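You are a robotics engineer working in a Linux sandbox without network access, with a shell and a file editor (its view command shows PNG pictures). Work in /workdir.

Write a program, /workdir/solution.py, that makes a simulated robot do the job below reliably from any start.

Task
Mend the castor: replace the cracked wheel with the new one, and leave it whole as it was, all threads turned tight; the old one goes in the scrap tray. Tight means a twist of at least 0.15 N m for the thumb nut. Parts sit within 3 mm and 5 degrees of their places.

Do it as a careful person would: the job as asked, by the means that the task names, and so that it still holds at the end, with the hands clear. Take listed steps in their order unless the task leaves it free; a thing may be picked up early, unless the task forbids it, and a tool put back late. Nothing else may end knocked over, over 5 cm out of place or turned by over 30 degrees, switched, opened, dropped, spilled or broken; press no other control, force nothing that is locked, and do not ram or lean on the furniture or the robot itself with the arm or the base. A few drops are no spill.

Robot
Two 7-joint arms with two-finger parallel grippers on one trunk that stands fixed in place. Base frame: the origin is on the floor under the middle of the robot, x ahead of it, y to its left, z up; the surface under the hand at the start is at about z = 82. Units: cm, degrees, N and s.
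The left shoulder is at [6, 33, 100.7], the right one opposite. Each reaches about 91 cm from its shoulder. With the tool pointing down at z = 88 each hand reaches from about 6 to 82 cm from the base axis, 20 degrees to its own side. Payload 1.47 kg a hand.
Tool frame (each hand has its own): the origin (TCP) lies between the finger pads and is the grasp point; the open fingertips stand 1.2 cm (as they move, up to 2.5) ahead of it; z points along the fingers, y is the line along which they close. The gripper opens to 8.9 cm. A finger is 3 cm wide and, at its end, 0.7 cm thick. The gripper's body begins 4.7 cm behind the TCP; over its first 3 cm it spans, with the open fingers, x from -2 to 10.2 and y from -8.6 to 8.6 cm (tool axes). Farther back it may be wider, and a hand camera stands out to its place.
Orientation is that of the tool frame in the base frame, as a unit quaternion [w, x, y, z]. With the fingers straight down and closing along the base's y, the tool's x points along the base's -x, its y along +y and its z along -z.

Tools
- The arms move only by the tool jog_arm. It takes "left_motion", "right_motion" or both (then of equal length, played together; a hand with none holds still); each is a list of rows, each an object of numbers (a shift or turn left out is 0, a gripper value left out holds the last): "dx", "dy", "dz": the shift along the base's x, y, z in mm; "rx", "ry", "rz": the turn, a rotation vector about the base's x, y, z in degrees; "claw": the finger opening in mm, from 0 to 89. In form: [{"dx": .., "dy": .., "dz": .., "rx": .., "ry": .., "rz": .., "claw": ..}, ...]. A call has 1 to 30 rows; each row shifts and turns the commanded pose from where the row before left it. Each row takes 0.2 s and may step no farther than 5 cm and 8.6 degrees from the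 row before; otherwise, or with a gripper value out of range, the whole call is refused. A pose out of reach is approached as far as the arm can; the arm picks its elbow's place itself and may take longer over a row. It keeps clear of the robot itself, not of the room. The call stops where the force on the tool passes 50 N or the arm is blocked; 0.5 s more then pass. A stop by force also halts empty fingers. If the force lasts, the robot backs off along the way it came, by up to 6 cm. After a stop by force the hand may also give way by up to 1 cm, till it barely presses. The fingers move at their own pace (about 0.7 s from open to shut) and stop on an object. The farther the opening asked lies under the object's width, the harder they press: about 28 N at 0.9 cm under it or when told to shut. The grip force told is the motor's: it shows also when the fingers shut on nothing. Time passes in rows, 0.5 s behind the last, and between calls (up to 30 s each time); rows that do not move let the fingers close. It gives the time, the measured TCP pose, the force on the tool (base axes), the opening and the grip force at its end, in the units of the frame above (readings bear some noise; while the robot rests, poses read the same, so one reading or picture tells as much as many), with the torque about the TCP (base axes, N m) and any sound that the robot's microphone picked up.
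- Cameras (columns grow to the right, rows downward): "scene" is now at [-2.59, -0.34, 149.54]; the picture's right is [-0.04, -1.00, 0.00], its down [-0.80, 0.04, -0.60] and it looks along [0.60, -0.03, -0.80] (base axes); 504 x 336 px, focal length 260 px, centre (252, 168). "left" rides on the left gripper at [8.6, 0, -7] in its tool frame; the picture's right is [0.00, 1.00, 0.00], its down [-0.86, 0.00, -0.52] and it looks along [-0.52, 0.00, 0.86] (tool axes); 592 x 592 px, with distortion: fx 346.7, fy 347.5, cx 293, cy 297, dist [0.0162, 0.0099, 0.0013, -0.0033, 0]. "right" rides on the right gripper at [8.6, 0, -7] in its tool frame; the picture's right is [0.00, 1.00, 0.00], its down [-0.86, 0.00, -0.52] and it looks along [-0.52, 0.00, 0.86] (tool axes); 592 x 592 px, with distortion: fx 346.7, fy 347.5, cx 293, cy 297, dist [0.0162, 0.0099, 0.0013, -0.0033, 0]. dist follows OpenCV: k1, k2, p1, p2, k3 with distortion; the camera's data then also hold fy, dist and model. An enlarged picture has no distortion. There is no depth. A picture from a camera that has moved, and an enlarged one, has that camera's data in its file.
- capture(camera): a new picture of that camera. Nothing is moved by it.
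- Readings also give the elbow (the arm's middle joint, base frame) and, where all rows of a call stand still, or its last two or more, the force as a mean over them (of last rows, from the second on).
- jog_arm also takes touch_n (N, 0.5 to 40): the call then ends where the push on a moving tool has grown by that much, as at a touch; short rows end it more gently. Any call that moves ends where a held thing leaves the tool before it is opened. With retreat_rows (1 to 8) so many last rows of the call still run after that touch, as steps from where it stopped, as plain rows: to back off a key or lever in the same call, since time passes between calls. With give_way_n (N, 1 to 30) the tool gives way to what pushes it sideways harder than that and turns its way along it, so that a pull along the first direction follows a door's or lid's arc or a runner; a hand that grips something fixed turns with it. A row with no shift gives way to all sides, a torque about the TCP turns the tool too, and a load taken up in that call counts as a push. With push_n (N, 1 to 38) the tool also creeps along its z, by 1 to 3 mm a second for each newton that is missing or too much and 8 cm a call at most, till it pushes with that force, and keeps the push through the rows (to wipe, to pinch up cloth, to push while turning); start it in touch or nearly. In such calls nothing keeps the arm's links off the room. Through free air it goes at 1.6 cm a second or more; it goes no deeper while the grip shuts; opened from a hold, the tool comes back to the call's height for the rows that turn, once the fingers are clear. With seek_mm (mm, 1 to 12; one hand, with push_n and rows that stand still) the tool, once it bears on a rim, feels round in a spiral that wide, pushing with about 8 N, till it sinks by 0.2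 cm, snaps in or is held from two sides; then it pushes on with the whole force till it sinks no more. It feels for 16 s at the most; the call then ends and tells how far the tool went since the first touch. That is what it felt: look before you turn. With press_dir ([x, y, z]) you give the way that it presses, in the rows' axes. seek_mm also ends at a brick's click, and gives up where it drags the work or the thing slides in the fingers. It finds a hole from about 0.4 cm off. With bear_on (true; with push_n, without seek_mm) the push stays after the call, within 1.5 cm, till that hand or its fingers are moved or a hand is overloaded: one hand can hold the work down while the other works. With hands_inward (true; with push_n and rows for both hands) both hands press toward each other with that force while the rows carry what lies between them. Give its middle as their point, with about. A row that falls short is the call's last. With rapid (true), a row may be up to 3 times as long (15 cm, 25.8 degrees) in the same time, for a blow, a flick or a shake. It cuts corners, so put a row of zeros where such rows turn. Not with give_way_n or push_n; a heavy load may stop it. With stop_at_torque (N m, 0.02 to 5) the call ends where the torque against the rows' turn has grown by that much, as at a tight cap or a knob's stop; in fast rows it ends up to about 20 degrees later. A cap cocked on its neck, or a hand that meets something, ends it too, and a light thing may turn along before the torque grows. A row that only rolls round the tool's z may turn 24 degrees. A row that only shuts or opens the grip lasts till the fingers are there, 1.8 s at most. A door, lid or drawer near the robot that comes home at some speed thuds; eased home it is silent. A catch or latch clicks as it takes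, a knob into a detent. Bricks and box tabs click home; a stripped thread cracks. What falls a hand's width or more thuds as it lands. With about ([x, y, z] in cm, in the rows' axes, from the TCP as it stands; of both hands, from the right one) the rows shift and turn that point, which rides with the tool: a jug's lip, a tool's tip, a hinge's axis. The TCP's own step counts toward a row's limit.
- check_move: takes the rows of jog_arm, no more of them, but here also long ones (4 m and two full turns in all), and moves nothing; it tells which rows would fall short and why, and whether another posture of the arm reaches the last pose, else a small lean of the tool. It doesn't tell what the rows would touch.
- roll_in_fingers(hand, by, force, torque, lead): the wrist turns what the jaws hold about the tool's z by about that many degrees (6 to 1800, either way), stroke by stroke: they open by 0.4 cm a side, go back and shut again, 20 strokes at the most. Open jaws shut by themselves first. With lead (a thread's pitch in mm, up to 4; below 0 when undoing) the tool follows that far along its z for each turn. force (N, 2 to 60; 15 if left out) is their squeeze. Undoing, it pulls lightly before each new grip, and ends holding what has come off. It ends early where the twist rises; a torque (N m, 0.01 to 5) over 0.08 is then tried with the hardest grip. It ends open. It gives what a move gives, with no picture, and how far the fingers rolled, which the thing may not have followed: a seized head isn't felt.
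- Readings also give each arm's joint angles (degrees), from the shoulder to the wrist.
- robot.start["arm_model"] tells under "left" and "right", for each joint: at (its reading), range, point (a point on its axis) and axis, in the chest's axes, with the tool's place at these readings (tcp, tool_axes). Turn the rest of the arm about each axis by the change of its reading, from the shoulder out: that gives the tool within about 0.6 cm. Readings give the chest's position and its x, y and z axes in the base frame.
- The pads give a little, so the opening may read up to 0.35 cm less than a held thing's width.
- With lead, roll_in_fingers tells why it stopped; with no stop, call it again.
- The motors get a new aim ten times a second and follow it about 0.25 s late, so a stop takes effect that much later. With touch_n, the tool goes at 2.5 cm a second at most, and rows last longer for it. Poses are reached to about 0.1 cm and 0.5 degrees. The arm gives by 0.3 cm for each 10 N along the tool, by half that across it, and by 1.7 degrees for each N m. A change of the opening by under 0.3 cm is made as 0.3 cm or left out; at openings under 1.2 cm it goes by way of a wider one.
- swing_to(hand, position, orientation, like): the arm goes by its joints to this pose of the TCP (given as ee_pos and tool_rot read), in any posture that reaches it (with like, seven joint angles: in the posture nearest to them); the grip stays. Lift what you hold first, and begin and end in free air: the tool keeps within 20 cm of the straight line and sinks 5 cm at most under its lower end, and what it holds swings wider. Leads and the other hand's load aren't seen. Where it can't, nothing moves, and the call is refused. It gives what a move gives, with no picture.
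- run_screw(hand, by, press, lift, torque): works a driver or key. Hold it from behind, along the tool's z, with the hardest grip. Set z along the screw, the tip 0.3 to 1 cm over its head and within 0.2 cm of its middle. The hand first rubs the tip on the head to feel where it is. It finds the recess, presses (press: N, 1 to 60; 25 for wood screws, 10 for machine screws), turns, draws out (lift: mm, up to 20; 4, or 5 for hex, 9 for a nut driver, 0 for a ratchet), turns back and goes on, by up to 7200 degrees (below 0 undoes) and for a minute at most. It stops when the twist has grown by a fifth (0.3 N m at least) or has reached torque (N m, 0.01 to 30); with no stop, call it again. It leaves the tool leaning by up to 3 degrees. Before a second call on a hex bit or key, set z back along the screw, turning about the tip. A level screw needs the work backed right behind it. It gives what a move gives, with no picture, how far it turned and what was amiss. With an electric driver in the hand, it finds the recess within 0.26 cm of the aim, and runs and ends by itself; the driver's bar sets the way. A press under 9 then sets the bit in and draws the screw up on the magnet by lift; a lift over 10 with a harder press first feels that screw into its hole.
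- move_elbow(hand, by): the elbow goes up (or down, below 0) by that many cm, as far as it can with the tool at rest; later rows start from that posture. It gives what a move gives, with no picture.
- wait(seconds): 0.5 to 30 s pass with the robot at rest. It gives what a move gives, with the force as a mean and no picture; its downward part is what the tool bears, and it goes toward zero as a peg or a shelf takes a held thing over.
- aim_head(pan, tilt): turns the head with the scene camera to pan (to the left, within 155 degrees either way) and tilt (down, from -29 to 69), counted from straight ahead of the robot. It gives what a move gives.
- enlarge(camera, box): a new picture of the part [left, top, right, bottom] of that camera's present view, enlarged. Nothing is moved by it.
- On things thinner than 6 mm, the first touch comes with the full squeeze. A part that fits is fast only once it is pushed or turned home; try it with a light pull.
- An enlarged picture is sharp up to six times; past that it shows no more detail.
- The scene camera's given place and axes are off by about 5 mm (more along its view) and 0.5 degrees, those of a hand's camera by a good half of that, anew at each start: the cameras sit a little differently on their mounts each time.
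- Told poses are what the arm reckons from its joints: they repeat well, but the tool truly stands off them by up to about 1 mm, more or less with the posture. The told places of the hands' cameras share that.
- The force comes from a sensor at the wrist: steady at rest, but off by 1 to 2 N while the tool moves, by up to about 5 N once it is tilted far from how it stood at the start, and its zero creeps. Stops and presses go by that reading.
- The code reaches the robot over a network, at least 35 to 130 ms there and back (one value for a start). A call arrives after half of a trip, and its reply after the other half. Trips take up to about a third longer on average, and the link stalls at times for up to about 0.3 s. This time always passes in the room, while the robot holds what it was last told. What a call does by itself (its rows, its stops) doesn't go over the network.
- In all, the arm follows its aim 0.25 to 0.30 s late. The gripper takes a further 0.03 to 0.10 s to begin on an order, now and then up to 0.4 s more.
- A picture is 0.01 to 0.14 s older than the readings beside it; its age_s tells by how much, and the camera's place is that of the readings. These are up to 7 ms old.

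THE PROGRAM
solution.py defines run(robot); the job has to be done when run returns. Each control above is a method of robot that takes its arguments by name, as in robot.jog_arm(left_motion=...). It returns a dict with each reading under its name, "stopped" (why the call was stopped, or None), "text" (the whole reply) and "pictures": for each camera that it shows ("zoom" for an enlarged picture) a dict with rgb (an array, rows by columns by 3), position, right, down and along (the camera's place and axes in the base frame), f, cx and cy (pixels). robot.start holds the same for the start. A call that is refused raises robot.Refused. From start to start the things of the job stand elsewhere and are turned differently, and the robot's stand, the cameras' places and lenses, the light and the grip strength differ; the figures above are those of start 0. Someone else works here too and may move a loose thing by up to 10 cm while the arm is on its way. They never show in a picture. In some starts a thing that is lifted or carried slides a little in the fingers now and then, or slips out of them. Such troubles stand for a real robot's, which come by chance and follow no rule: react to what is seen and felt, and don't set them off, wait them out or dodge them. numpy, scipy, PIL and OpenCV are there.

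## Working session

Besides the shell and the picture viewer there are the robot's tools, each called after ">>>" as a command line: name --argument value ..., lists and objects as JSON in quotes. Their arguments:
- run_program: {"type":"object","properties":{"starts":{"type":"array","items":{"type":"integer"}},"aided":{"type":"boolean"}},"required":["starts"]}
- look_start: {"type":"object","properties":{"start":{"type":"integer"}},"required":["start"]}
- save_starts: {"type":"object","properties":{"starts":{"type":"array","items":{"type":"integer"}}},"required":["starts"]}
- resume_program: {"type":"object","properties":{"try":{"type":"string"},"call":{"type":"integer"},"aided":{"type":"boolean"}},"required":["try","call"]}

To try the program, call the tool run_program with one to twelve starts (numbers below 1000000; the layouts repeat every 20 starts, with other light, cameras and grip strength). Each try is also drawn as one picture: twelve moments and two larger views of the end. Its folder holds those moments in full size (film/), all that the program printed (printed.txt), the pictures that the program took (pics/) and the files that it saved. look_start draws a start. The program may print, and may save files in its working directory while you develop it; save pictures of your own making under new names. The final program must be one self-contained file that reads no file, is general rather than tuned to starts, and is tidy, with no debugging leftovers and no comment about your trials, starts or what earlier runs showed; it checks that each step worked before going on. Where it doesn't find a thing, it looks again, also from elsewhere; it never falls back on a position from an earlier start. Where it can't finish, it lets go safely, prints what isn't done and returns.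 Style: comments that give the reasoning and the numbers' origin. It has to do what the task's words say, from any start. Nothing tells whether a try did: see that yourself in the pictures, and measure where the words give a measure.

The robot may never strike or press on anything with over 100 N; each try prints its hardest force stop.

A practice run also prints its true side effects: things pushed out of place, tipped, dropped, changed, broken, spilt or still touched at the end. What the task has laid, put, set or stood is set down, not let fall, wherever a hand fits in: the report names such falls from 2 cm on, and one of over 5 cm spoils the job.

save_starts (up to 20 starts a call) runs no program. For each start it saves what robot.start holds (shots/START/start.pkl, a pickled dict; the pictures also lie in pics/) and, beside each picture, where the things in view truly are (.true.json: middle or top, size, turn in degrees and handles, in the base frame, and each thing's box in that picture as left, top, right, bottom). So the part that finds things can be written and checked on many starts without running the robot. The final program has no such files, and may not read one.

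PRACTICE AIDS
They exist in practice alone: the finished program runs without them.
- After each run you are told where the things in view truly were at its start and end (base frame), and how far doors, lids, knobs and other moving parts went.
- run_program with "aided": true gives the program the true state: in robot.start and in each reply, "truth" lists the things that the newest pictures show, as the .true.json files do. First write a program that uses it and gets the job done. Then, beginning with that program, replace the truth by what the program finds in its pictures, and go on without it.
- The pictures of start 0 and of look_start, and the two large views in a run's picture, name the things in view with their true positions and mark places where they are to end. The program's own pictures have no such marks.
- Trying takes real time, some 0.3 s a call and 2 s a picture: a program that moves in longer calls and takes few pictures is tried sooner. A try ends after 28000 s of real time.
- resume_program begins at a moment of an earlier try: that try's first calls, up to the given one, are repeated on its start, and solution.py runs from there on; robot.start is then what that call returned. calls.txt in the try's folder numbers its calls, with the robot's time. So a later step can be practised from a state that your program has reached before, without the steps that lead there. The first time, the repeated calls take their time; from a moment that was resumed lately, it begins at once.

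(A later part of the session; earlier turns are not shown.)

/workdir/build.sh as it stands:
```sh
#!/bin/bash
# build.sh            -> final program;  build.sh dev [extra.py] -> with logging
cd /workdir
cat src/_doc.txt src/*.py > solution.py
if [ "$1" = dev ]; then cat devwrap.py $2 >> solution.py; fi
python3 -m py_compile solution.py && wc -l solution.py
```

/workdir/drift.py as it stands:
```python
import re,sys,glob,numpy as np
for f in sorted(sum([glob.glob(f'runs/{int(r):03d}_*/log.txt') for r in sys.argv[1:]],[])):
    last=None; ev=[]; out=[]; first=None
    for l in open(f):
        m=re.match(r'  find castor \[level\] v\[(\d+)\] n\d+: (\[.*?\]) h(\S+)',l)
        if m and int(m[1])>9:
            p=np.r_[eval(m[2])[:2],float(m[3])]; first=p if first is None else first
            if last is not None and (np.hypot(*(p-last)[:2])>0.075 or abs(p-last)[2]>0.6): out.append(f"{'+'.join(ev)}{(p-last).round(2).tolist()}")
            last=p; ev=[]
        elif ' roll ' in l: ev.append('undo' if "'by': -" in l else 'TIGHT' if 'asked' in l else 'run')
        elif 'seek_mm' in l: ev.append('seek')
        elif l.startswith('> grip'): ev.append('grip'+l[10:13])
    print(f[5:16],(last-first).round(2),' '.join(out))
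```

>>> run_program --starts '[47,48,52,53,54,55,56,59,63,64,71,78]' --aided true

```text
start 47: the program ran to its end; ended at 717 s after 200 calls; force stops 0; side effects: none; picture: runs/038_start47/film.png
truly, at the start (base frame, cm): wheel middle [51.6, -17.4, 83.1], turned -25.0 degrees; black cover plate middle [49.7, -3.0, 87.3], turned -90.0 degrees; thumb nut middle [48.0, -3.0, 88.5], turned -90.0 degrees; cracked wheel middle [48.0, -3.0, 85.8], turned -90.0 degrees; scrap top [48.0, 15.0, 82.4], turned -90.0 degrees; scrap tray middle [48.0, 15.0, 83.2], turned -90.0 degrees; castor housing middle [49.0, -3.0, 85.4], turned -90.0 degrees; sponge middle [63.0, -15.0, 83.6]; pen pot middle [63.0, 1.0, 86.9], turned 90.0 degrees; silver binder clip arm middle [63.9, -27.3, 83.4], turned to -0.0 degrees (shut 0.0, open 30.0); sharpener crank middle [73.0, 22.6, 93.2], turned to 0.0 degrees (shut 0.0, open 360.0); silver binder clip middle [64.0, -28.2, 82.7], turned -170.0 degrees; black binder clip arm middle [62.1, -34.8, 83.4], turned to -0.0 degrees (shut 0.0, open 30.0)
truly, at the end (base frame, cm): wheel middle [47.9, -3.0, 85.8], turned -24.0 degrees; black cover plate middle [49.7, -3.0, 87.3], turned -89.0 degrees; thumb nut middle [47.9, -3.1, 88.5], turned 65.0 degrees; cracked wheel middle [48.0, 15.0, 83.5], turned -89.0 degrees; scrap top [48.0, 15.0, 82.4], turned -90.0 degrees; scrap tray middle [48.0, 15.0, 83.2], turned -90.0 degrees
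truly, parts that move: silver binder clip arm turns from 0 (shut) to 30 (open) degrees: -0 at the start, -0 to -0 on the way, -0 at the end; sharpener crank turns from 0 (shut) to 360 (open) degrees: 0 at the start, 0 to 0 on the way, 0 at the end; black binder clip arm turns from 0 (shut) to 30 (open) degrees: -0 at the start, -0 to -0 on the way, -0 at the end
 DONE 7 
END robot time 716.8 calls 200 pics 42 cpu 35

start 48: the program ran to its end; ended at 746 s after 219 calls; force stops 0; side effects: none; picture: runs/038_start48/film.png
truly, at the start (base frame, cm): wheel middle [57.3, -18.9, 83.1], turned 165.0 degrees; black cover plate middle [54.7, 2.0, 87.3], turned -90.0 degrees; thumb nut middle [53.0, 2.0, 88.5], turned -90.0 degrees; cracked wheel middle [53.0, 2.0, 85.8], turned -90.0 degrees; scrap top [53.0, 20.0, 82.4], turned -90.0 degrees; castor housing middle [54.0, 2.0, 85.4], turned -90.0 degrees; scrap tray middle [53.0, 20.0, 83.2], turned -90.0 degrees; sponge middle [68.0, -10.0, 83.6]; pen pot middle [68.0, 6.0, 86.9], turned 90.0 degrees
truly, at the end (base frame, cm): wheel middle [53.0, 2.0, 85.8], turned 168.0 degrees; black cover plate middle [54.8, 1.9, 87.3], turned -89.0 degrees; thumb nut middle [53.0, 1.9, 88.5], turned -74.0 degrees; cracked wheel middle [53.0, 20.0, 83.5], turned -90.0 degrees; scrap top [53.0, 20.0, 82.4], turned -90.0 degrees
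truly, parts that move: silver binder clip arm turns from 0 (shut) to 30 (open) degrees: -0 at the start, -0 to -0 on the way, -0 at the end; black binder clip arm turns from 0 (shut) to 30 (open) degrees: -0 at the start, -0 to -0 on the way, -0 at the end; sharpener crank turns from 0 (shut) to 360 (open) degrees: 0 at the start, 0 to 0 on the way, 0 at the end
 DONE 7 
END robot time 746.1 calls 219 pics 47 cpu 40

start 52: the program ran to its end; ended at 709 s after 200 calls; force stops 0; side effects: none; picture: runs/038_start52/film.png
truly, at the start (base frame, cm): wheel middle [37.9, -29.2, 83.1], turned 47.0 degrees; black cover plate middle [39.8, -8.0, 87.3], turned -90.0 degrees; thumb nut middle [38.0, -8.0, 88.5], turned -90.0 degrees; cracked wheel middle [38.0, -8.0, 85.8], turned -90.0 degrees; scrap top [38.0, 10.0, 82.4], turned -90.0 degrees; scrap tray middle [38.0, 10.0, 83.2], turned -90.0 degrees; silver binder clip arm middle [53.9, -32.3, 83.4], turned to -0.0 degrees (shut 0.0, open 30.0); sponge middle [53.0, -20.0, 83.6]; sharpener crank middle [63.0, 17.6, 93.2], turned to 0.0 degrees (shut 0.0, open 360.0); pen pot middle [53.0, -4.0, 86.9], turned 90.0 degrees; castor housing middle [39.0, -8.0, 85.4], turned -90.0 degrees; silver binder clip middle [54.0, -33.2, 82.7], turned -170.0 degrees; black binder clip arm middle [52.1, -39.7, 83.4], turned to -0.0 degrees (shut 0.0, open 30.0); black binder clip middle [51.3, -40.0, 82.7], turned 110.0 degrees; white marking chalk middle [62.8, -30.1, 82.3], turned 115.0 degrees; masking tape middle [55.0, -50.0, 83.2], turned 90.0 degrees
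truly, at the end (base frame, cm): wheel middle [38.0, -8.1, 85.8], turned 45.0 degrees; black cover plate middle [39.8, -8.1, 87.3], turned -90.0 degrees; thumb nut middle [38.0, -8.0, 88.5], turned 110.0 degrees; cracked wheel middle [38.0, 10.0, 83.5], turned -89.0 degrees; scrap top [38.0, 10.0, 82.4], turned -90.0 degrees; black binder clip arm middle [52.1, -39.7, 83.4], turned to -0.0 degrees (shut 0.0, open 30.0); black binder clip middle [51.3, -40.0, 82.7], turned 110.0 degrees; silver binder clip arm middle [53.9, -32.3, 83.4], turned to -0.0 degrees (shut 0.0, open 30.0); silver binder clip middle [54.0, -33.2, 82.7], turned -170.0 degrees; masking tape middle [55.0, -50.0, 83.2], turned 90.0 degrees; scrap tray middle [38.0, 10.0, 83.2], turned -90.0 degrees; sponge middle [53.0, -20.0, 83.6]
truly, parts that move: silver binder clip arm turns from 0 (shut) to 30 (open) degrees: -0 at the start, -0 to -0 on the way, -0 at the end; sharpener crank turns from 0 (shut) to 360 (open) degrees: 0 at the start, 0 to 0 on the way, 0 at the end; black binder clip arm turns from 0 (shut) to 30 (open) degrees: -0 at the start, -0 to -0 on the way, -0 at the end
 DONE 7 
END robot time 709.2 calls 200 pics 42 cpu 34

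start 53: the program ran to its end; ended at 704 s after 213 calls; force stops 0; side effects: none; picture: runs/038_start53/film.png
truly, at the start (base frame, cm): wheel middle [39.0, -12.0, 83.1], turned -28.0 degrees; black cover plate middle [39.7, 2.0, 87.3], turned -90.0 degrees; thumb nut middle [38.0, 2.0, 88.5], turned -90.0 degrees; cracked wheel middle [38.0, 2.0, 85.8], turned -90.0 degrees; scrap top [38.0, 20.0, 82.4], turned -90.0 degrees; scrap tray middle [38.0, 20.0, 83.2], turned -90.0 degrees; castor housing middle [39.0, 2.0, 85.4], turned -90.0 degrees; pen pot middle [53.0, 6.0, 86.9], turned 90.0 degrees; sponge middle [53.0, -10.0, 83.6]; sharpener crank middle [63.0, 27.6, 93.2], turned to 0.0 degrees (shut 0.0, open 360.0); silver binder clip arm middle [53.9, -22.3, 83.4], turned to -0.0 degrees (shut 0.0, open 30.0); silver binder clip middle [54.0, -23.2, 82.7], turned -170.0 degrees; black binder clip arm middle [52.1, -29.7, 83.4], turned to -0.0 degrees (shut 0.0, open 30.0); black binder clip middle [51.3, -30.0, 82.7], turned 110.0 degrees; white marking chalk middle [62.8, -20.1, 82.3], turned 115.0 degrees; masking tape middle [55.0, -40.0, 83.2], turned 90.0 degrees
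truly, at the end (base frame, cm): wheel middle [37.9, 2.1, 85.8], turned -34.0 degrees; black cover plate middle [39.7, 2.1, 87.3], turned -91.0 degrees; thumb nut middle [37.9, 2.1, 88.5], turned 106.0 degrees; cracked wheel middle [38.0, 20.1, 83.5], turned -90.0 degrees; scrap top [38.0, 20.0, 82.4], turned -90.0 degrees; scrap tray middle [38.0, 20.0, 83.2], turned -90.0 degrees; black binder clip arm middle [52.1, -29.7, 83.4], turned to -0.0 degrees (shut 0.0, open 30.0); masking tape middle [55.0, -40.0, 83.2], turned 90.0 degrees; black binder clip middle [51.3, -30.0, 82.7], turned 110.0 degrees; sharpener crank middle [63.0, 27.6, 93.2], turned to 0.0 degrees (shut 0.0, open 360.0); silver binder clip arm middle [53.9, -22.3, 83.4], turned to -0.0 degrees (shut 0.0, open 30.0); silver binder clip middle [54.0, -23.2, 82.7], turned -170.0 degrees
truly, parts that move: sharpener crank turns from 0 (shut) to 360 (open) degrees: 0 at the start, 0 to 0 on the way, 0 at the end; silver binder clip arm turns from 0 (shut) to 30 (open) degrees: -0 at the start, -0 to -0 on the way, -0 at the end; black binder clip arm turns from 0 (shut) to 30 (open) degrees: -0 at the start, -0 to -0 on the way, -0 at the end
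 DONE 7 
END robot time 703.8 calls 213 pics 44 cpu 38

start 54: the program ran to its end; ended at 724 s after 222 calls; force stops 0; side effects: none; picture: runs/038_start54/film.png
truly, at the start (base frame, cm): wheel middle [38.7, -12.5, 83.1], turned 138.0 degrees; black cover plate middle [44.7, 2.0, 87.3], turned -90.0 degrees; thumb nut middle [43.0, 2.0, 88.5], turned -90.0 degrees; cracked wheel middle [43.0, 2.0, 85.8], turned -90.0 degrees; scrap top [43.0, 20.0, 82.4], turned -90.0 degrees; scrap tray middle [43.0, 20.0, 83.2], turned -90.0 degrees; castor housing middle [44.0, 2.0, 85.4], turned -90.0 degrees; pen pot middle [58.0, 6.0, 86.9], turned 90.0 degrees; sponge middle [58.0, -10.0, 83.6]; sharpener crank middle [68.0, 27.6, 93.2], turned to 0.0 degrees (shut 0.0, open 360.0); silver binder clip arm middle [58.9, -22.3, 83.4], turned to -0.0 degrees (shut 0.0, open 30.0); silver binder clip middle [59.0, -23.2, 82.7], turned -170.0 degrees; black binder clip arm middle [57.1, -29.8, 83.4], turned to -0.0 degrees (shut 0.0, open 30.0); black binder clip middle [56.3, -30.1, 82.7], turned 110.0 degrees
truly, at the end (base frame, cm): wheel middle [43.0, 2.0, 85.8], turned 139.0 degrees; black cover plate middle [44.8, 2.0, 87.3], turned -90.0 degrees; thumb nut middle [43.0, 2.0, 88.5], turned 117.0 degrees; cracked wheel middle [43.1, 19.9, 83.5], turned -90.0 degrees; scrap top [43.0, 20.0, 82.4], turned -90.0 degrees; scrap tray middle [43.0, 20.0, 83.2], turned -90.0 degrees; black binder clip arm middle [57.1, -29.8, 83.4], turned to -0.0 degrees (shut 0.0, open 30.0); black binder clip middle [56.3, -30.1, 82.7], turned 110.0 degrees; masking tape middle [60.0, -40.0, 83.2], turned 90.0 degrees
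truly, parts that move: sharpener crank turns from 0 (shut) to 360 (open) degrees: 0 at the start, 0 to 0 on the way, 0 at the end; silver binder clip arm turns from 0 (shut) to 30 (open) degrees: -0 at the start, -0 to -0 on the way, -0 at the end; black binder clip arm turns from 0 (shut) to 30 (open) degrees: -0 at the start, -0 to -0 on the way, -0 at the end
 DONE 7 
END robot time 723.7 calls 222 pics 44 cpu 39

start 55: the program ran to its end; ended at 796 s after 226 calls; force stops 0; side effects: none; picture: runs/038_start55/film.png
truly, at the start (base frame, cm): wheel middle [47.3, -16.2, 83.1], turned -55.0 degrees; black cover plate middle [49.7, -3.0, 87.3], turned -90.0 degrees; thumb nut middle [48.0, -3.0, 88.5], turned -90.0 degrees; cracked wheel middle [48.0, -3.0, 85.8], turned -90.0 degrees; scrap top [48.0, 15.0, 82.4], turned -90.0 degrees; scrap tray middle [48.0, 15.0, 83.2], turned -90.0 degrees; castor housing middle [49.0, -3.0, 85.4], turned -90.0 degrees; pen pot middle [63.0, 1.0, 86.9], turned 90.0 degrees; sponge middle [63.0, -15.0, 83.6]; sharpener crank middle [73.0, 22.6, 93.2], turned to 0.0 degrees (shut 0.0, open 360.0)
truly, at the end (base frame, cm): wheel middle [48.0, -2.9, 85.8], turned -55.0 degrees; black cover plate middle [49.8, -2.9, 87.3], turned -90.0 degrees; thumb nut middle [48.0, -3.0, 88.5], turned -105.0 degrees; cracked wheel middle [48.0, 15.0, 83.5], turned -90.0 degrees; scrap top [48.0, 15.0, 82.4], turned -90.0 degrees; scrap tray middle [48.0, 15.0, 83.2], turned -90.0 degrees
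truly, parts that move: sharpener crank turns from 0 (shut) to 360 (open) degrees: 0 at the start, 0 to 0 on the way, 0 at the end; silver binder clip arm turns from 0 (shut) to 30 (open) degrees: -0 at the start, -0 to -0 on the way, -0 at the end; black binder clip arm turns from 0 (shut) to 30 (open) degrees: -0 at the start, -0 to -0 on the way, -0 at the end
 DONE 7 
END robot time 795.7 calls 226 pics 46 cpu 39

start 56: the program ran to its end; ended at 776 s after 224 calls; force stops 0; side effects: none; picture: runs/038_start56/film.png
truly, at the start (base frame, cm): wheel middle [36.3, -6.3, 83.1], turned 145.0 degrees; black cover plate middle [39.7, 7.0, 87.3], turned -90.0 degrees; thumb nut middle [38.0, 7.0, 88.5], turned -90.0 degrees; cracked wheel middle [38.0, 7.0, 85.8], turned -90.0 degrees; scrap top [38.0, 25.0, 82.4], turned -90.0 degrees; scrap tray middle [38.0, 25.0, 83.2], turned -90.0 degrees; sharpener crank middle [63.0, 32.6, 93.2], turned to 0.0 degrees (shut 0.0, open 360.0); pen pot middle [53.0, 11.0, 86.9], turned 90.0 degrees; castor housing middle [39.0, 7.0, 85.4], turned -90.0 degrees; sponge middle [53.0, -5.0, 83.6]; silver binder clip arm middle [53.9, -17.3, 83.4], turned to -0.0 degrees (shut 0.0, open 30.0); silver binder clip middle [54.0, -18.2, 82.7], turned -170.0 degrees; black binder clip arm middle [52.1, -24.8, 83.4], turned to -0.0 degrees (shut 0.0, open 30.0); black binder clip middle [51.3, -25.1, 82.7], turned 110.0 degrees; white marking chalk middle [62.8, -15.1, 82.3], turned 115.0 degrees; masking tape middle [55.0, -35.0, 83.2], turned 90.0 degrees
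truly, at the end (base frame, cm): wheel middle [37.9, 7.1, 85.8], turned 143.0 degrees; black cover plate middle [39.7, 7.0, 87.3], turned -90.0 degrees; thumb nut middle [37.9, 7.1, 88.5], turned -143.0 degrees; cracked wheel middle [38.1, 24.9, 83.5], turned -90.0 degrees; scrap top [38.0, 25.0, 82.4], turned -90.0 degrees; scrap tray middle [38.0, 25.0, 83.2], turned -90.0 degrees; masking tape middle [55.0, -35.0, 83.2], turned 90.0 degrees; black binder clip arm middle [52.1, -24.8, 83.4], turned to -0.0 degrees (shut 0.0, open 30.0); sharpener crank middle [63.0, 32.6, 93.2], turned to 0.0 degrees (shut 0.0, open 360.0); black binder clip middle [51.3, -25.1, 82.7], turned 110.0 degrees; black pattern weight middle [57.0, -52.0, 84.7], turned 90.0 degrees
truly, parts that move: sharpener crank turns from 0 (shut) to 360 (open) degrees: 0 at the start, 0 to 0 on the way, 0 at the end; silver binder clip arm turns from 0 (shut) to 30 (open) degrees: -0 at the start, -0 to -0 on the way, -0 at the end; black binder clip arm turns from 0 (shut) to 30 (open) degrees: -0 at the start, -0 to -0 on the way, -0 at the end
 DONE 7 
END robot time 775.6 calls 224 pics 46 cpu 40

start 59: the program ran to its end; ended at 727 s after 199 calls; force stops 0; side effects: none; picture: runs/038_start59/film.png
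truly, at the start (base frame, cm): wheel middle [34.4, -21.4, 83.1], turned -89.0 degrees; black cover plate middle [39.8, -8.0, 87.3], turned -90.0 degrees; thumb nut middle [38.0, -8.0, 88.5], turned -90.0 degrees; cracked wheel middle [38.0, -8.0, 85.8], turned -90.0 degrees; scrap top [38.0, 10.0, 82.4], turned -90.0 degrees; sponge middle [53.0, -20.0, 83.6]; scrap tray middle [38.0, 10.0, 83.2], turned -90.0 degrees; castor housing middle [39.0, -8.0, 85.4], turned -90.0 degrees; silver binder clip arm middle [53.9, -32.3, 83.4], turned to -0.0 degrees (shut 0.0, open 30.0); silver binder clip middle [54.0, -33.2, 82.7], turned -170.0 degrees; sharpener crank middle [63.0, 17.6, 93.2], turned to 0.0 degrees (shut 0.0, open 360.0); pen pot middle [53.0, -4.0, 86.9], turned 90.0 degrees; black binder clip arm middle [52.1, -39.7, 83.4], turned to -0.0 degrees (shut 0.0, open 30.0); black binder clip middle [51.3, -40.0, 82.7], turned 110.0 degrees; white marking chalk middle [62.8, -30.1, 82.3], turned 115.0 degrees; masking tape middle [55.0, -50.0, 83.2], turned 90.0 degrees
truly, at the end (base frame, cm): wheel middle [38.0, -8.1, 85.8], turned -91.0 degrees; black cover plate middle [39.6, -8.1, 87.3], turned -89.0 degrees; thumb nut middle [37.9, -8.1, 88.5], turned 83.0 degrees; cracked wheel middle [38.0, 10.0, 83.5], turned -89.0 degrees; scrap top [38.0, 10.0, 82.4], turned -90.0 degrees; black binder clip arm middle [52.1, -39.7, 83.4], turned to -0.0 degrees (shut 0.0, open 30.0); black binder clip middle [51.3, -40.0, 82.7], turned 110.0 degrees; silver binder clip arm middle [53.9, -32.3, 83.4], turned to -0.0 degrees (shut 0.0, open 30.0); silver binder clip middle [54.0, -33.2, 82.7], turned -170.0 degrees; masking tape middle [55.0, -50.0, 83.2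], turned 90.0 degrees; scrap tray middle [38.0, 10.0, 83.2], turned -90.0 degrees; sponge middle [53.0, -20.0, 83.6]
truly, parts that move: silver binder clip arm turns from 0 (shut) to 30 (open) degrees: -0 at the start, -0 to -0 on the way, -0 at the end; sharpener crank turns from 0 (shut) to 360 (open) degrees: 0 at the start, 0 to 0 on the way, 0 at the end; black binder clip arm turns from 0 (shut) to 30 (open) degrees: -0 at the start, -0 to -0 on the way, -0 at the end
 DONE 7 
END robot time 726.8 calls 199 pics 42 cpu 38

start 63: the program ran to its end; ended at 753 s after 210 calls; force stops 0; side effects: none; picture: runs/038_start63/film.png
truly, at the start (base frame, cm): wheel middle [42.1, -21.3, 83.1], turned -107.0 degrees; black cover plate middle [49.7, -8.0, 87.3], turned -90.0 degrees; thumb nut middle [48.0, -8.0, 88.5], turned -90.0 degrees; cracked wheel middle [48.0, -8.0, 85.8], turned -90.0 degrees; scrap top [48.0, 10.0, 82.4], turned -90.0 degrees; scrap tray middle [48.0, 10.0, 83.2], turned -90.0 degrees; castor housing middle [49.0, -8.0, 85.4], turned -90.0 degrees; pen pot middle [63.0, -4.0, 86.9], turned 90.0 degrees; sharpener crank middle [73.0, 17.6, 93.2], turned to 0.0 degrees (shut 0.0, open 360.0); sponge middle [63.0, -20.0, 83.6]
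truly, at the end (base frame, cm): wheel middle [47.9, -8.1, 85.8], turned -112.0 degrees; black cover plate middle [49.7, -8.1, 87.3], turned -89.0 degrees; thumb nut middle [47.9, -8.1, 88.5], turned 35.0 degrees; cracked wheel middle [48.0, 9.9, 83.5], turned -95.0 degrees; scrap top [48.0, 10.0, 82.4], turned -90.0 degrees
truly, parts that move: sharpener crank turns from 0 (shut) to 360 (open) degrees: 0 at the start, 0 to 0 on the way, 0 at the end; silver binder clip arm turns from 0 (shut) to 30 (open) degrees: -0 at the start, -0 to -0 on the way, -0 at the end; black binder clip arm turns from 0 (shut) to 30 (open) degrees: -0 at the start, -0 to -0 on the way, -0 at the end
 DONE 7 
END robot time 753.4 calls 210 pics 44 cpu 38

start 64: the program ran to its end; ended at 695 s after 198 calls; force stops 0; side effects: none; picture: runs/038_start64/film.png
truly, at the start (base frame, cm): wheel middle [57.9, -14.7, 83.1], turned 29.0 degrees; black cover plate middle [54.7, -3.0, 87.3], turned -90.0 degrees; thumb nut middle [53.0, -3.0, 88.5], turned -90.0 degrees; cracked wheel middle [53.0, -3.0, 85.8], turned -90.0 degrees; scrap top [53.0, 15.0, 82.4], turned -90.0 degrees; scrap tray middle [53.0, 15.0, 83.2], turned -90.0 degrees; castor housing middle [54.0, -3.0, 85.4], turned -90.0 degrees; silver binder clip arm middle [68.9, -27.3, 83.4], turned to -0.0 degrees (shut 0.0, open 30.0); sponge middle [68.0, -15.0, 83.6]; black binder clip arm middle [67.1, -34.7, 83.4], turned to -0.0 degrees (shut 0.0, open 30.0); silver binder clip middle [69.0, -28.1, 82.7], turned -170.0 degrees; black binder clip middle [66.3, -35.0, 82.7], turned 110.0 degrees
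truly, at the end (base frame, cm): wheel middle [53.0, -3.0, 85.8], turned 29.0 degrees; black cover plate middle [54.7, -3.1, 87.3], turned -90.0 degrees; thumb nut middle [53.0, -3.1, 88.5], turned -99.0 degrees; cracked wheel middle [53.0, 15.1, 83.5], turned -90.0 degrees; scrap top [53.0, 15.0, 82.4], turned -90.0 degrees
truly, parts that move: silver binder clip arm turns from 0 (shut) to 30 (open) degrees: -0 at the start, -0 to -0 on the way, -0 at the end; black binder clip arm turns from 0 (shut) to 30 (open) degrees: -0 at the start, -0 to -0 on the way, -0 at the end; sharpener crank turns from 0 (shut) to 360 (open) degrees: 0 at the start, 0 to 0 on the way, 0 at the end
 DONE 7 
END robot time 695.2 calls 198 pics 42 cpu 35

start 71: the program ran to its end; ended at 739 s after 211 calls; force stops 0; side effects: none; picture: runs/038_start71/film.png
truly, at the start (base frame, cm): wheel middle [46.4, -29.5, 83.1], turned 138.0 degrees; black cover plate middle [54.7, -3.0, 87.3], turned -90.0 degrees; thumb nut middle [53.0, -3.0, 88.5], turned -90.0 degrees; cracked wheel middle [53.0, -3.0, 85.8], turned -90.0 degrees; scrap top [53.0, 15.0, 82.4], turned -90.0 degrees; scrap tray middle [53.0, 15.0, 83.2], turned -90.0 degrees; castor housing middle [54.0, -3.0, 85.4], turned -90.0 degrees; sponge middle [68.0, -15.0, 83.6]; silver binder clip arm middle [68.9, -27.3, 83.4], turned to -0.0 degrees (shut 0.0, open 30.0); black binder clip arm middle [67.1, -34.7, 83.4], turned to -0.0 degrees (shut 0.0, open 30.0); black binder clip middle [66.3, -35.0, 82.7], turned 110.0 degrees; silver binder clip middle [69.0, -28.1, 82.7], turned -170.0 degrees; pen pot middle [68.0, 1.0, 86.9], turned 90.0 degrees; masking tape middle [70.0, -45.0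, 83.2], turned 90.0 degrees
truly, at the end (base frame, cm): wheel middle [53.0, -3.0, 85.8], turned 138.0 degrees; black cover plate middle [54.7, -3.0, 87.3], turned -90.0 degrees; thumb nut middle [52.9, -3.0, 88.5], turned -175.0 degrees; cracked wheel middle [53.0, 15.0, 83.5], turned -96.0 degrees; scrap top [53.0, 15.0, 82.4], turned -90.0 degrees
truly, parts that move: silver binder clip arm turns from 0 (shut) to 30 (open) degrees: -0 at the start, -0 to -0 on the way, -0 at the end; black binder clip arm turns from 0 (shut) to 30 (open) degrees: -0 at the start, -0 to -0 on the way, -0 at the end; sharpener crank turns from 0 (shut) to 360 (open) degrees: 0 at the start, 0 to 0 on the way, 0 at the end
 DONE 7 
END robot time 738.9 calls 211 pics 44 cpu 35

start 78: the program ran to its end; ended at 756 s after 234 calls; force stops 0; side effects: none; picture: runs/038_start78/film.png
truly, at the start (base frame, cm): wheel middle [57.7, -13.6, 83.1], turned 106.0 degrees; black cover plate middle [55.0, 1.2, 87.3], turned -45.0 degrees; thumb nut middle [53.7, 0.0, 88.5], turned -45.0 degrees; cracked wheel middle [53.7, 0.0, 85.8], turned -45.0 degrees; scrap top [41.0, 12.7, 82.4], turned -45.0 degrees; scrap tray middle [41.0, 12.7, 83.2], turned -45.0 degrees; sharpener crank middle [53.3, 35.8, 93.2], turned to 0.0 degrees (shut 0.0, open 360.0); castor housing middle [54.4, 0.7, 85.4], turned -45.0 degrees; pen pot middle [61.5, 13.4, 86.9], turned 135.0 degrees
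truly, at the end (base frame, cm): wheel middle [53.7, 0.0, 85.8], turned 102.0 degrees; black cover plate middle [55.0, 1.3, 87.3], turned -46.0 degrees; thumb nut middle [53.7, 0.0, 88.5], turned 116.0 degrees; cracked wheel middle [41.1, 12.7, 83.5], turned -45.0 degrees; scrap top [41.0, 12.7, 82.4], turned -45.0 degrees; sharpener crank middle [53.3, 35.8, 93.2], turned to 0.0 degrees (shut 0.0, open 360.0); scrap tray middle [41.0, 12.7, 83.2], turned -45.0 degrees
truly, parts that move: sharpener crank turns from 0 (shut) to 360 (open) degrees: 0 at the start, 0 to 0 on the way, 0 at the end; silver binder clip arm turns from 0 (shut) to 30 (open) degrees: -0 at the start, -0 to -0 on the way, -0 at the end; black binder clip arm turns from 0 (shut) to 30 (open) degrees: -0 at the start, -0 to -0 on the way, -0 at the end
 DONE 7 
END robot time 755.5 calls 234 pics 51 cpu 43
```

```bash
cd /workdir; python3 drift.py 38; echo; for f in runs/03[68]_start*/log.txt; do echo -n "$(basename $(dirname $f)) rolls $(grep -c ' roll ' $f) tight $(grep ' roll ' $f | tail -1 | grep -o "'torque': [0-9.]*\|torque asked for" | tr '\n' ' ') push $(grep -c "push_n': 8}" $f) seek $(grep -c seek_mm $f); "; done; echo; for s in 55 56; do grep " roll \|press_dir" runs/038_start$s/log.txt | cut -c1-215; echo; done
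```

```text
038_start47 [-0.13 -0.09  0.7 ] undo+griphum[-0.08, -0.02, 0.3]
038_start48 [-0.01 -0.06  0.4 ] gripove[-0.11, 0.0, 0.3] [0.17, 0.08, 0.1] griprac+gripew [0.06, -0.05, -0.4]
038_start52 [-0.01 -0.06  0.4 ] 
038_start53 [-0.09  0.13 -1.  ] run[-0.06, 0.05, -0.3]
038_start54 [ 0.    0.01 -0.1 ] 
038_start55 [ 0.04  0.06 -0.1 ] 
038_start56 [-0.08  0.05 -0.6 ] 
038_start59 [-0.06 -0.13  1.  ] griphum[0.09, -0.02, 0.0]
038_start63 [-0.08 -0.1   0.8 ] undo[-0.08, -0.07, 0.5] griphum[0.06, 0.05, 0.0]
038_start64 [-0.05 -0.07  0.6 ] [-0.08, -0.05, 0.2]
038_start71 [-0.08 -0.04  0.4 ] [0.09, -0.04, 0.0]
038_start78 [-0.02  0.05 -0.4 ] [0.08, -0.01, -0.1]

036_start40 rolls 6 tight 'torque': 0.24 torque asked for  push 0 seek 1; 036_start41 rolls 6 tight 'torque': 0.24 torque asked for  push 0 seek 2; 036_start42 rolls 5 tight 'torque': 0.24 torque asked for  push 0 seek 2; 036_start43 rolls 5 tight 'torque': 0.24 torque asked for  push 0 seek 2; 036_start44 rolls 5 tight 'torque': 0.24 torque asked for  push 0 seek 0; 036_start45 rolls 5 tight 'torque': 0.24 torque asked for  push 0 seek 1; 036_start46 rolls 6 tight 'torque': 0.24 torque asked for  push 0 seek 1; 036_start49 rolls 5 tight 'torque': 0.24 torque asked for  push 0 seek 1; 036_start50 rolls 6 tight 'torque': 0.24 torque asked for  push 0 seek 0; 036_start51 rolls 6 tight 'torque': 0.24 torque asked for  push 0 seek 1; 036_start57 rolls 6 tight 'torque': 0.24 torque asked for  push 0 seek 2; 036_start58 rolls 6 tight 'torque': 0.24 torque asked for  push 0 seek 1; 038_start47 rolls 5 tight 'torque': 0.24 torque asked for  push 2 seek 1; 038_start48 rolls 5 tight 'torque': 0.24 torque asked for  push 1 seek 1; 038_start52 rolls 5 tight 'torque': 0.24 torque asked for  push 2 seek 1; 038_start53 rolls 6 tight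 'torque': 0.24 torque asked for  push 2 seek 0; 038_start54 rolls 5 tight 'torque': 0.24 torque asked for  push 0 seek 0; 038_start55 rolls 6 tight 'torque': 0.24 torque asked for  push 2 seek 2; 038_start56 rolls 6 tight 'torque': 0.24 torque asked for  push 1 seek 1; 038_start59 rolls 5 tight 'torque': 0.24 torque asked for  push 1 seek 1; 038_start63 rolls 5 tight 'torque': 0.24 torque asked for  push 1 seek 0; 038_start64 rolls 5 tight 'torque': 0.24 torque asked for  push 1 seek 1; 038_start71 rolls 5 tight 'torque': 0.24 torque asked for  push 1 seek 0; 038_start78 rolls 6 tight 'torque': 0.24 torque asked for  push 0 seek 0; 
  #33 t142 roll l n0 {'by': -1080.0, 'torque': 0.6, 'lead': -1.25} [48.0, -2.98, 90.87] h-49.7 t1.3 j7 164.7 w4.19 g0.0 F[-0.3, 0.3, 0.3]  
  #45 t232 roll l n0 {'by': -1080.0, 'torque': 0.6, 'lead': -1.25} [48.04, -3.01, 91.24] h-49.9 t0.7 j7 168.7 w4.19 g0.1 F[-0.2, 0.3, 0.5]  
  #57 t299 roll l n0 {'by': -615.0736696732374, 'torque': 0.15, 'lead': -1.25} [48.04, -2.96, 91.46] h142.1 t0.2 j7 5.3 w4.19 g0.1 F[-0.5, 0.4, 0.8] the twist at the wrist rose to the torque asked for 
  #70 t321 jog_ l n10 {'push_n': 2.1, 'press_dir': [0, 0, 1]} [48.07, -2.93, 92.08] h18.3 t0.1 j7 -114.8 w2.69 g27.5 F[-0.9, 0.1, 0.3]  
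  #195 t658 roll l n0 {'by': 1080.0, 'torque': 0.24, 'lead': 1.25} [48.03, -2.98, 91.07] h-50.6 t1.1 j7 -175.1 w4.06 g0.1 F[-0.7, 0.4, 1.2]  
  #206 t733 roll l n0 {'by': 1080.0, 'torque': 0.24, 'lead': 1.25} [47.96, -2.88, 90.52] h-49.8 t0.2 j7 -174.3 w4.19 g0.0 F[-0.6, 0.3, 1.3]  
  #217 t782 roll l n0 {'by': 1080.0, 'torque': 0.24, 'lead': 1.25} [48.0, -2.91, 90.53] h105.0 t0.3 j7 -27.8 w4.16 g0.0 F[-0.9, 0.7, 1.3] the twist at the wrist rose to the torque asked for 

  #33 t142 roll l n0 {'by': -1080.0, 'torque': 0.6, 'lead': -1.25} [38.0, 7.01, 90.64] h-69.9 t0.6 j7 148.1 w4.2 g0.1 F[-0.5, 0.1, 0.3]  
  #45 t230 roll l n0 {'by': -1080.0, 'torque': 0.6, 'lead': -1.25} [38.0, 6.97, 91.09] h-60.7 t0.5 j7 154.9 w4.07 g0.1 F[-0.6, 0.2, -0.2]  
  #57 t294 roll l n0 {'by': -630.6049507999103, 'torque': 0.15, 'lead': -1.25} [38.04, 6.96, 91.32] h147.0 t1.0 j7 4.2 w4.2 g0.1 F[-0.6, 0.0, 0.1] the twist at the wrist rose to the torque asked for 
  #70 t316 jog_ l n10 {'push_n': 2.9, 'press_dir': [0, 0, 1]} [38.0, 6.94, 91.96] h18.2 t0.1 j7 -123.1 w2.68 g27.9 F[-0.5, 0.0, -0.6]  
  #193 t641 roll l n0 {'by': 1080.0, 'torque': 0.24, 'lead': 1.25} [37.96, 7.03, 90.88] h-10.9 t0.8 j7 -153.7 w4.07 g0.1 F[-0.8, 0.4, 0.0]  
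  #204 t715 roll l n0 {'by': 1080.0, 'torque': 0.24, 'lead': 1.25} [37.97, 7.0, 90.53] h-10.3 t0.9 j7 -153.1 w4.2 g0.1 F[-0.6, 0.4, 0.2]  
  #215 t764 roll l n0 {'by': 1080.0, 'torque': 0.24, 'lead': 1.25} [37.9, 7.02, 90.38] h62.7 t0.8 j7 -80.7 w4.2 g0.0 F[-0.6, 0.5, 0.1] the twist at the wrist rose to the torque asked for 
```

```bash
cd /workdir; rm -rf src_v4; cp -r src src_v4; ./build.sh; grep -c "truth\|pickle\|log.txt" solution.py; md5sum solution.py; tail -22 solution.py
```

```text
1419 solution.py
0
9510ed0073c9d35bae71e840ec691e5d  solution.py
                self.let_go()
        raise Stuck("too many attempts went wrong")


def run(robot):
    repair = Repair(robot)
    to_do = [("take the thumb nut off", repair.take_off, repair.nut),
             ("take the cover plate off", repair.take_off, repair.plate),
             ("put the cracked wheel in the scrap tray", repair.scrap, repair.old),
             ("fit the new wheel", repair.fit, repair.new),
             ("put the cover plate back", repair.fit, repair.plate),
             ("screw the thumb nut on tight", repair.fasten, repair.nut),
             ("see that the cracked wheel is still in the tray", repair.scrap, repair.old)]
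    try:
        repair.survey()
        while to_do:
            repair.see_through(*to_do[0][1:])
            print(f"Done: {to_do.pop(0)[0]}.")
    except (Stuck, robot.Refused) as reason:
        print(f"Stopped: {reason}. Not done: {'; '.join(step[0] for step in to_do)}.")
        repair.let_go()
    repair.hand.park()
```

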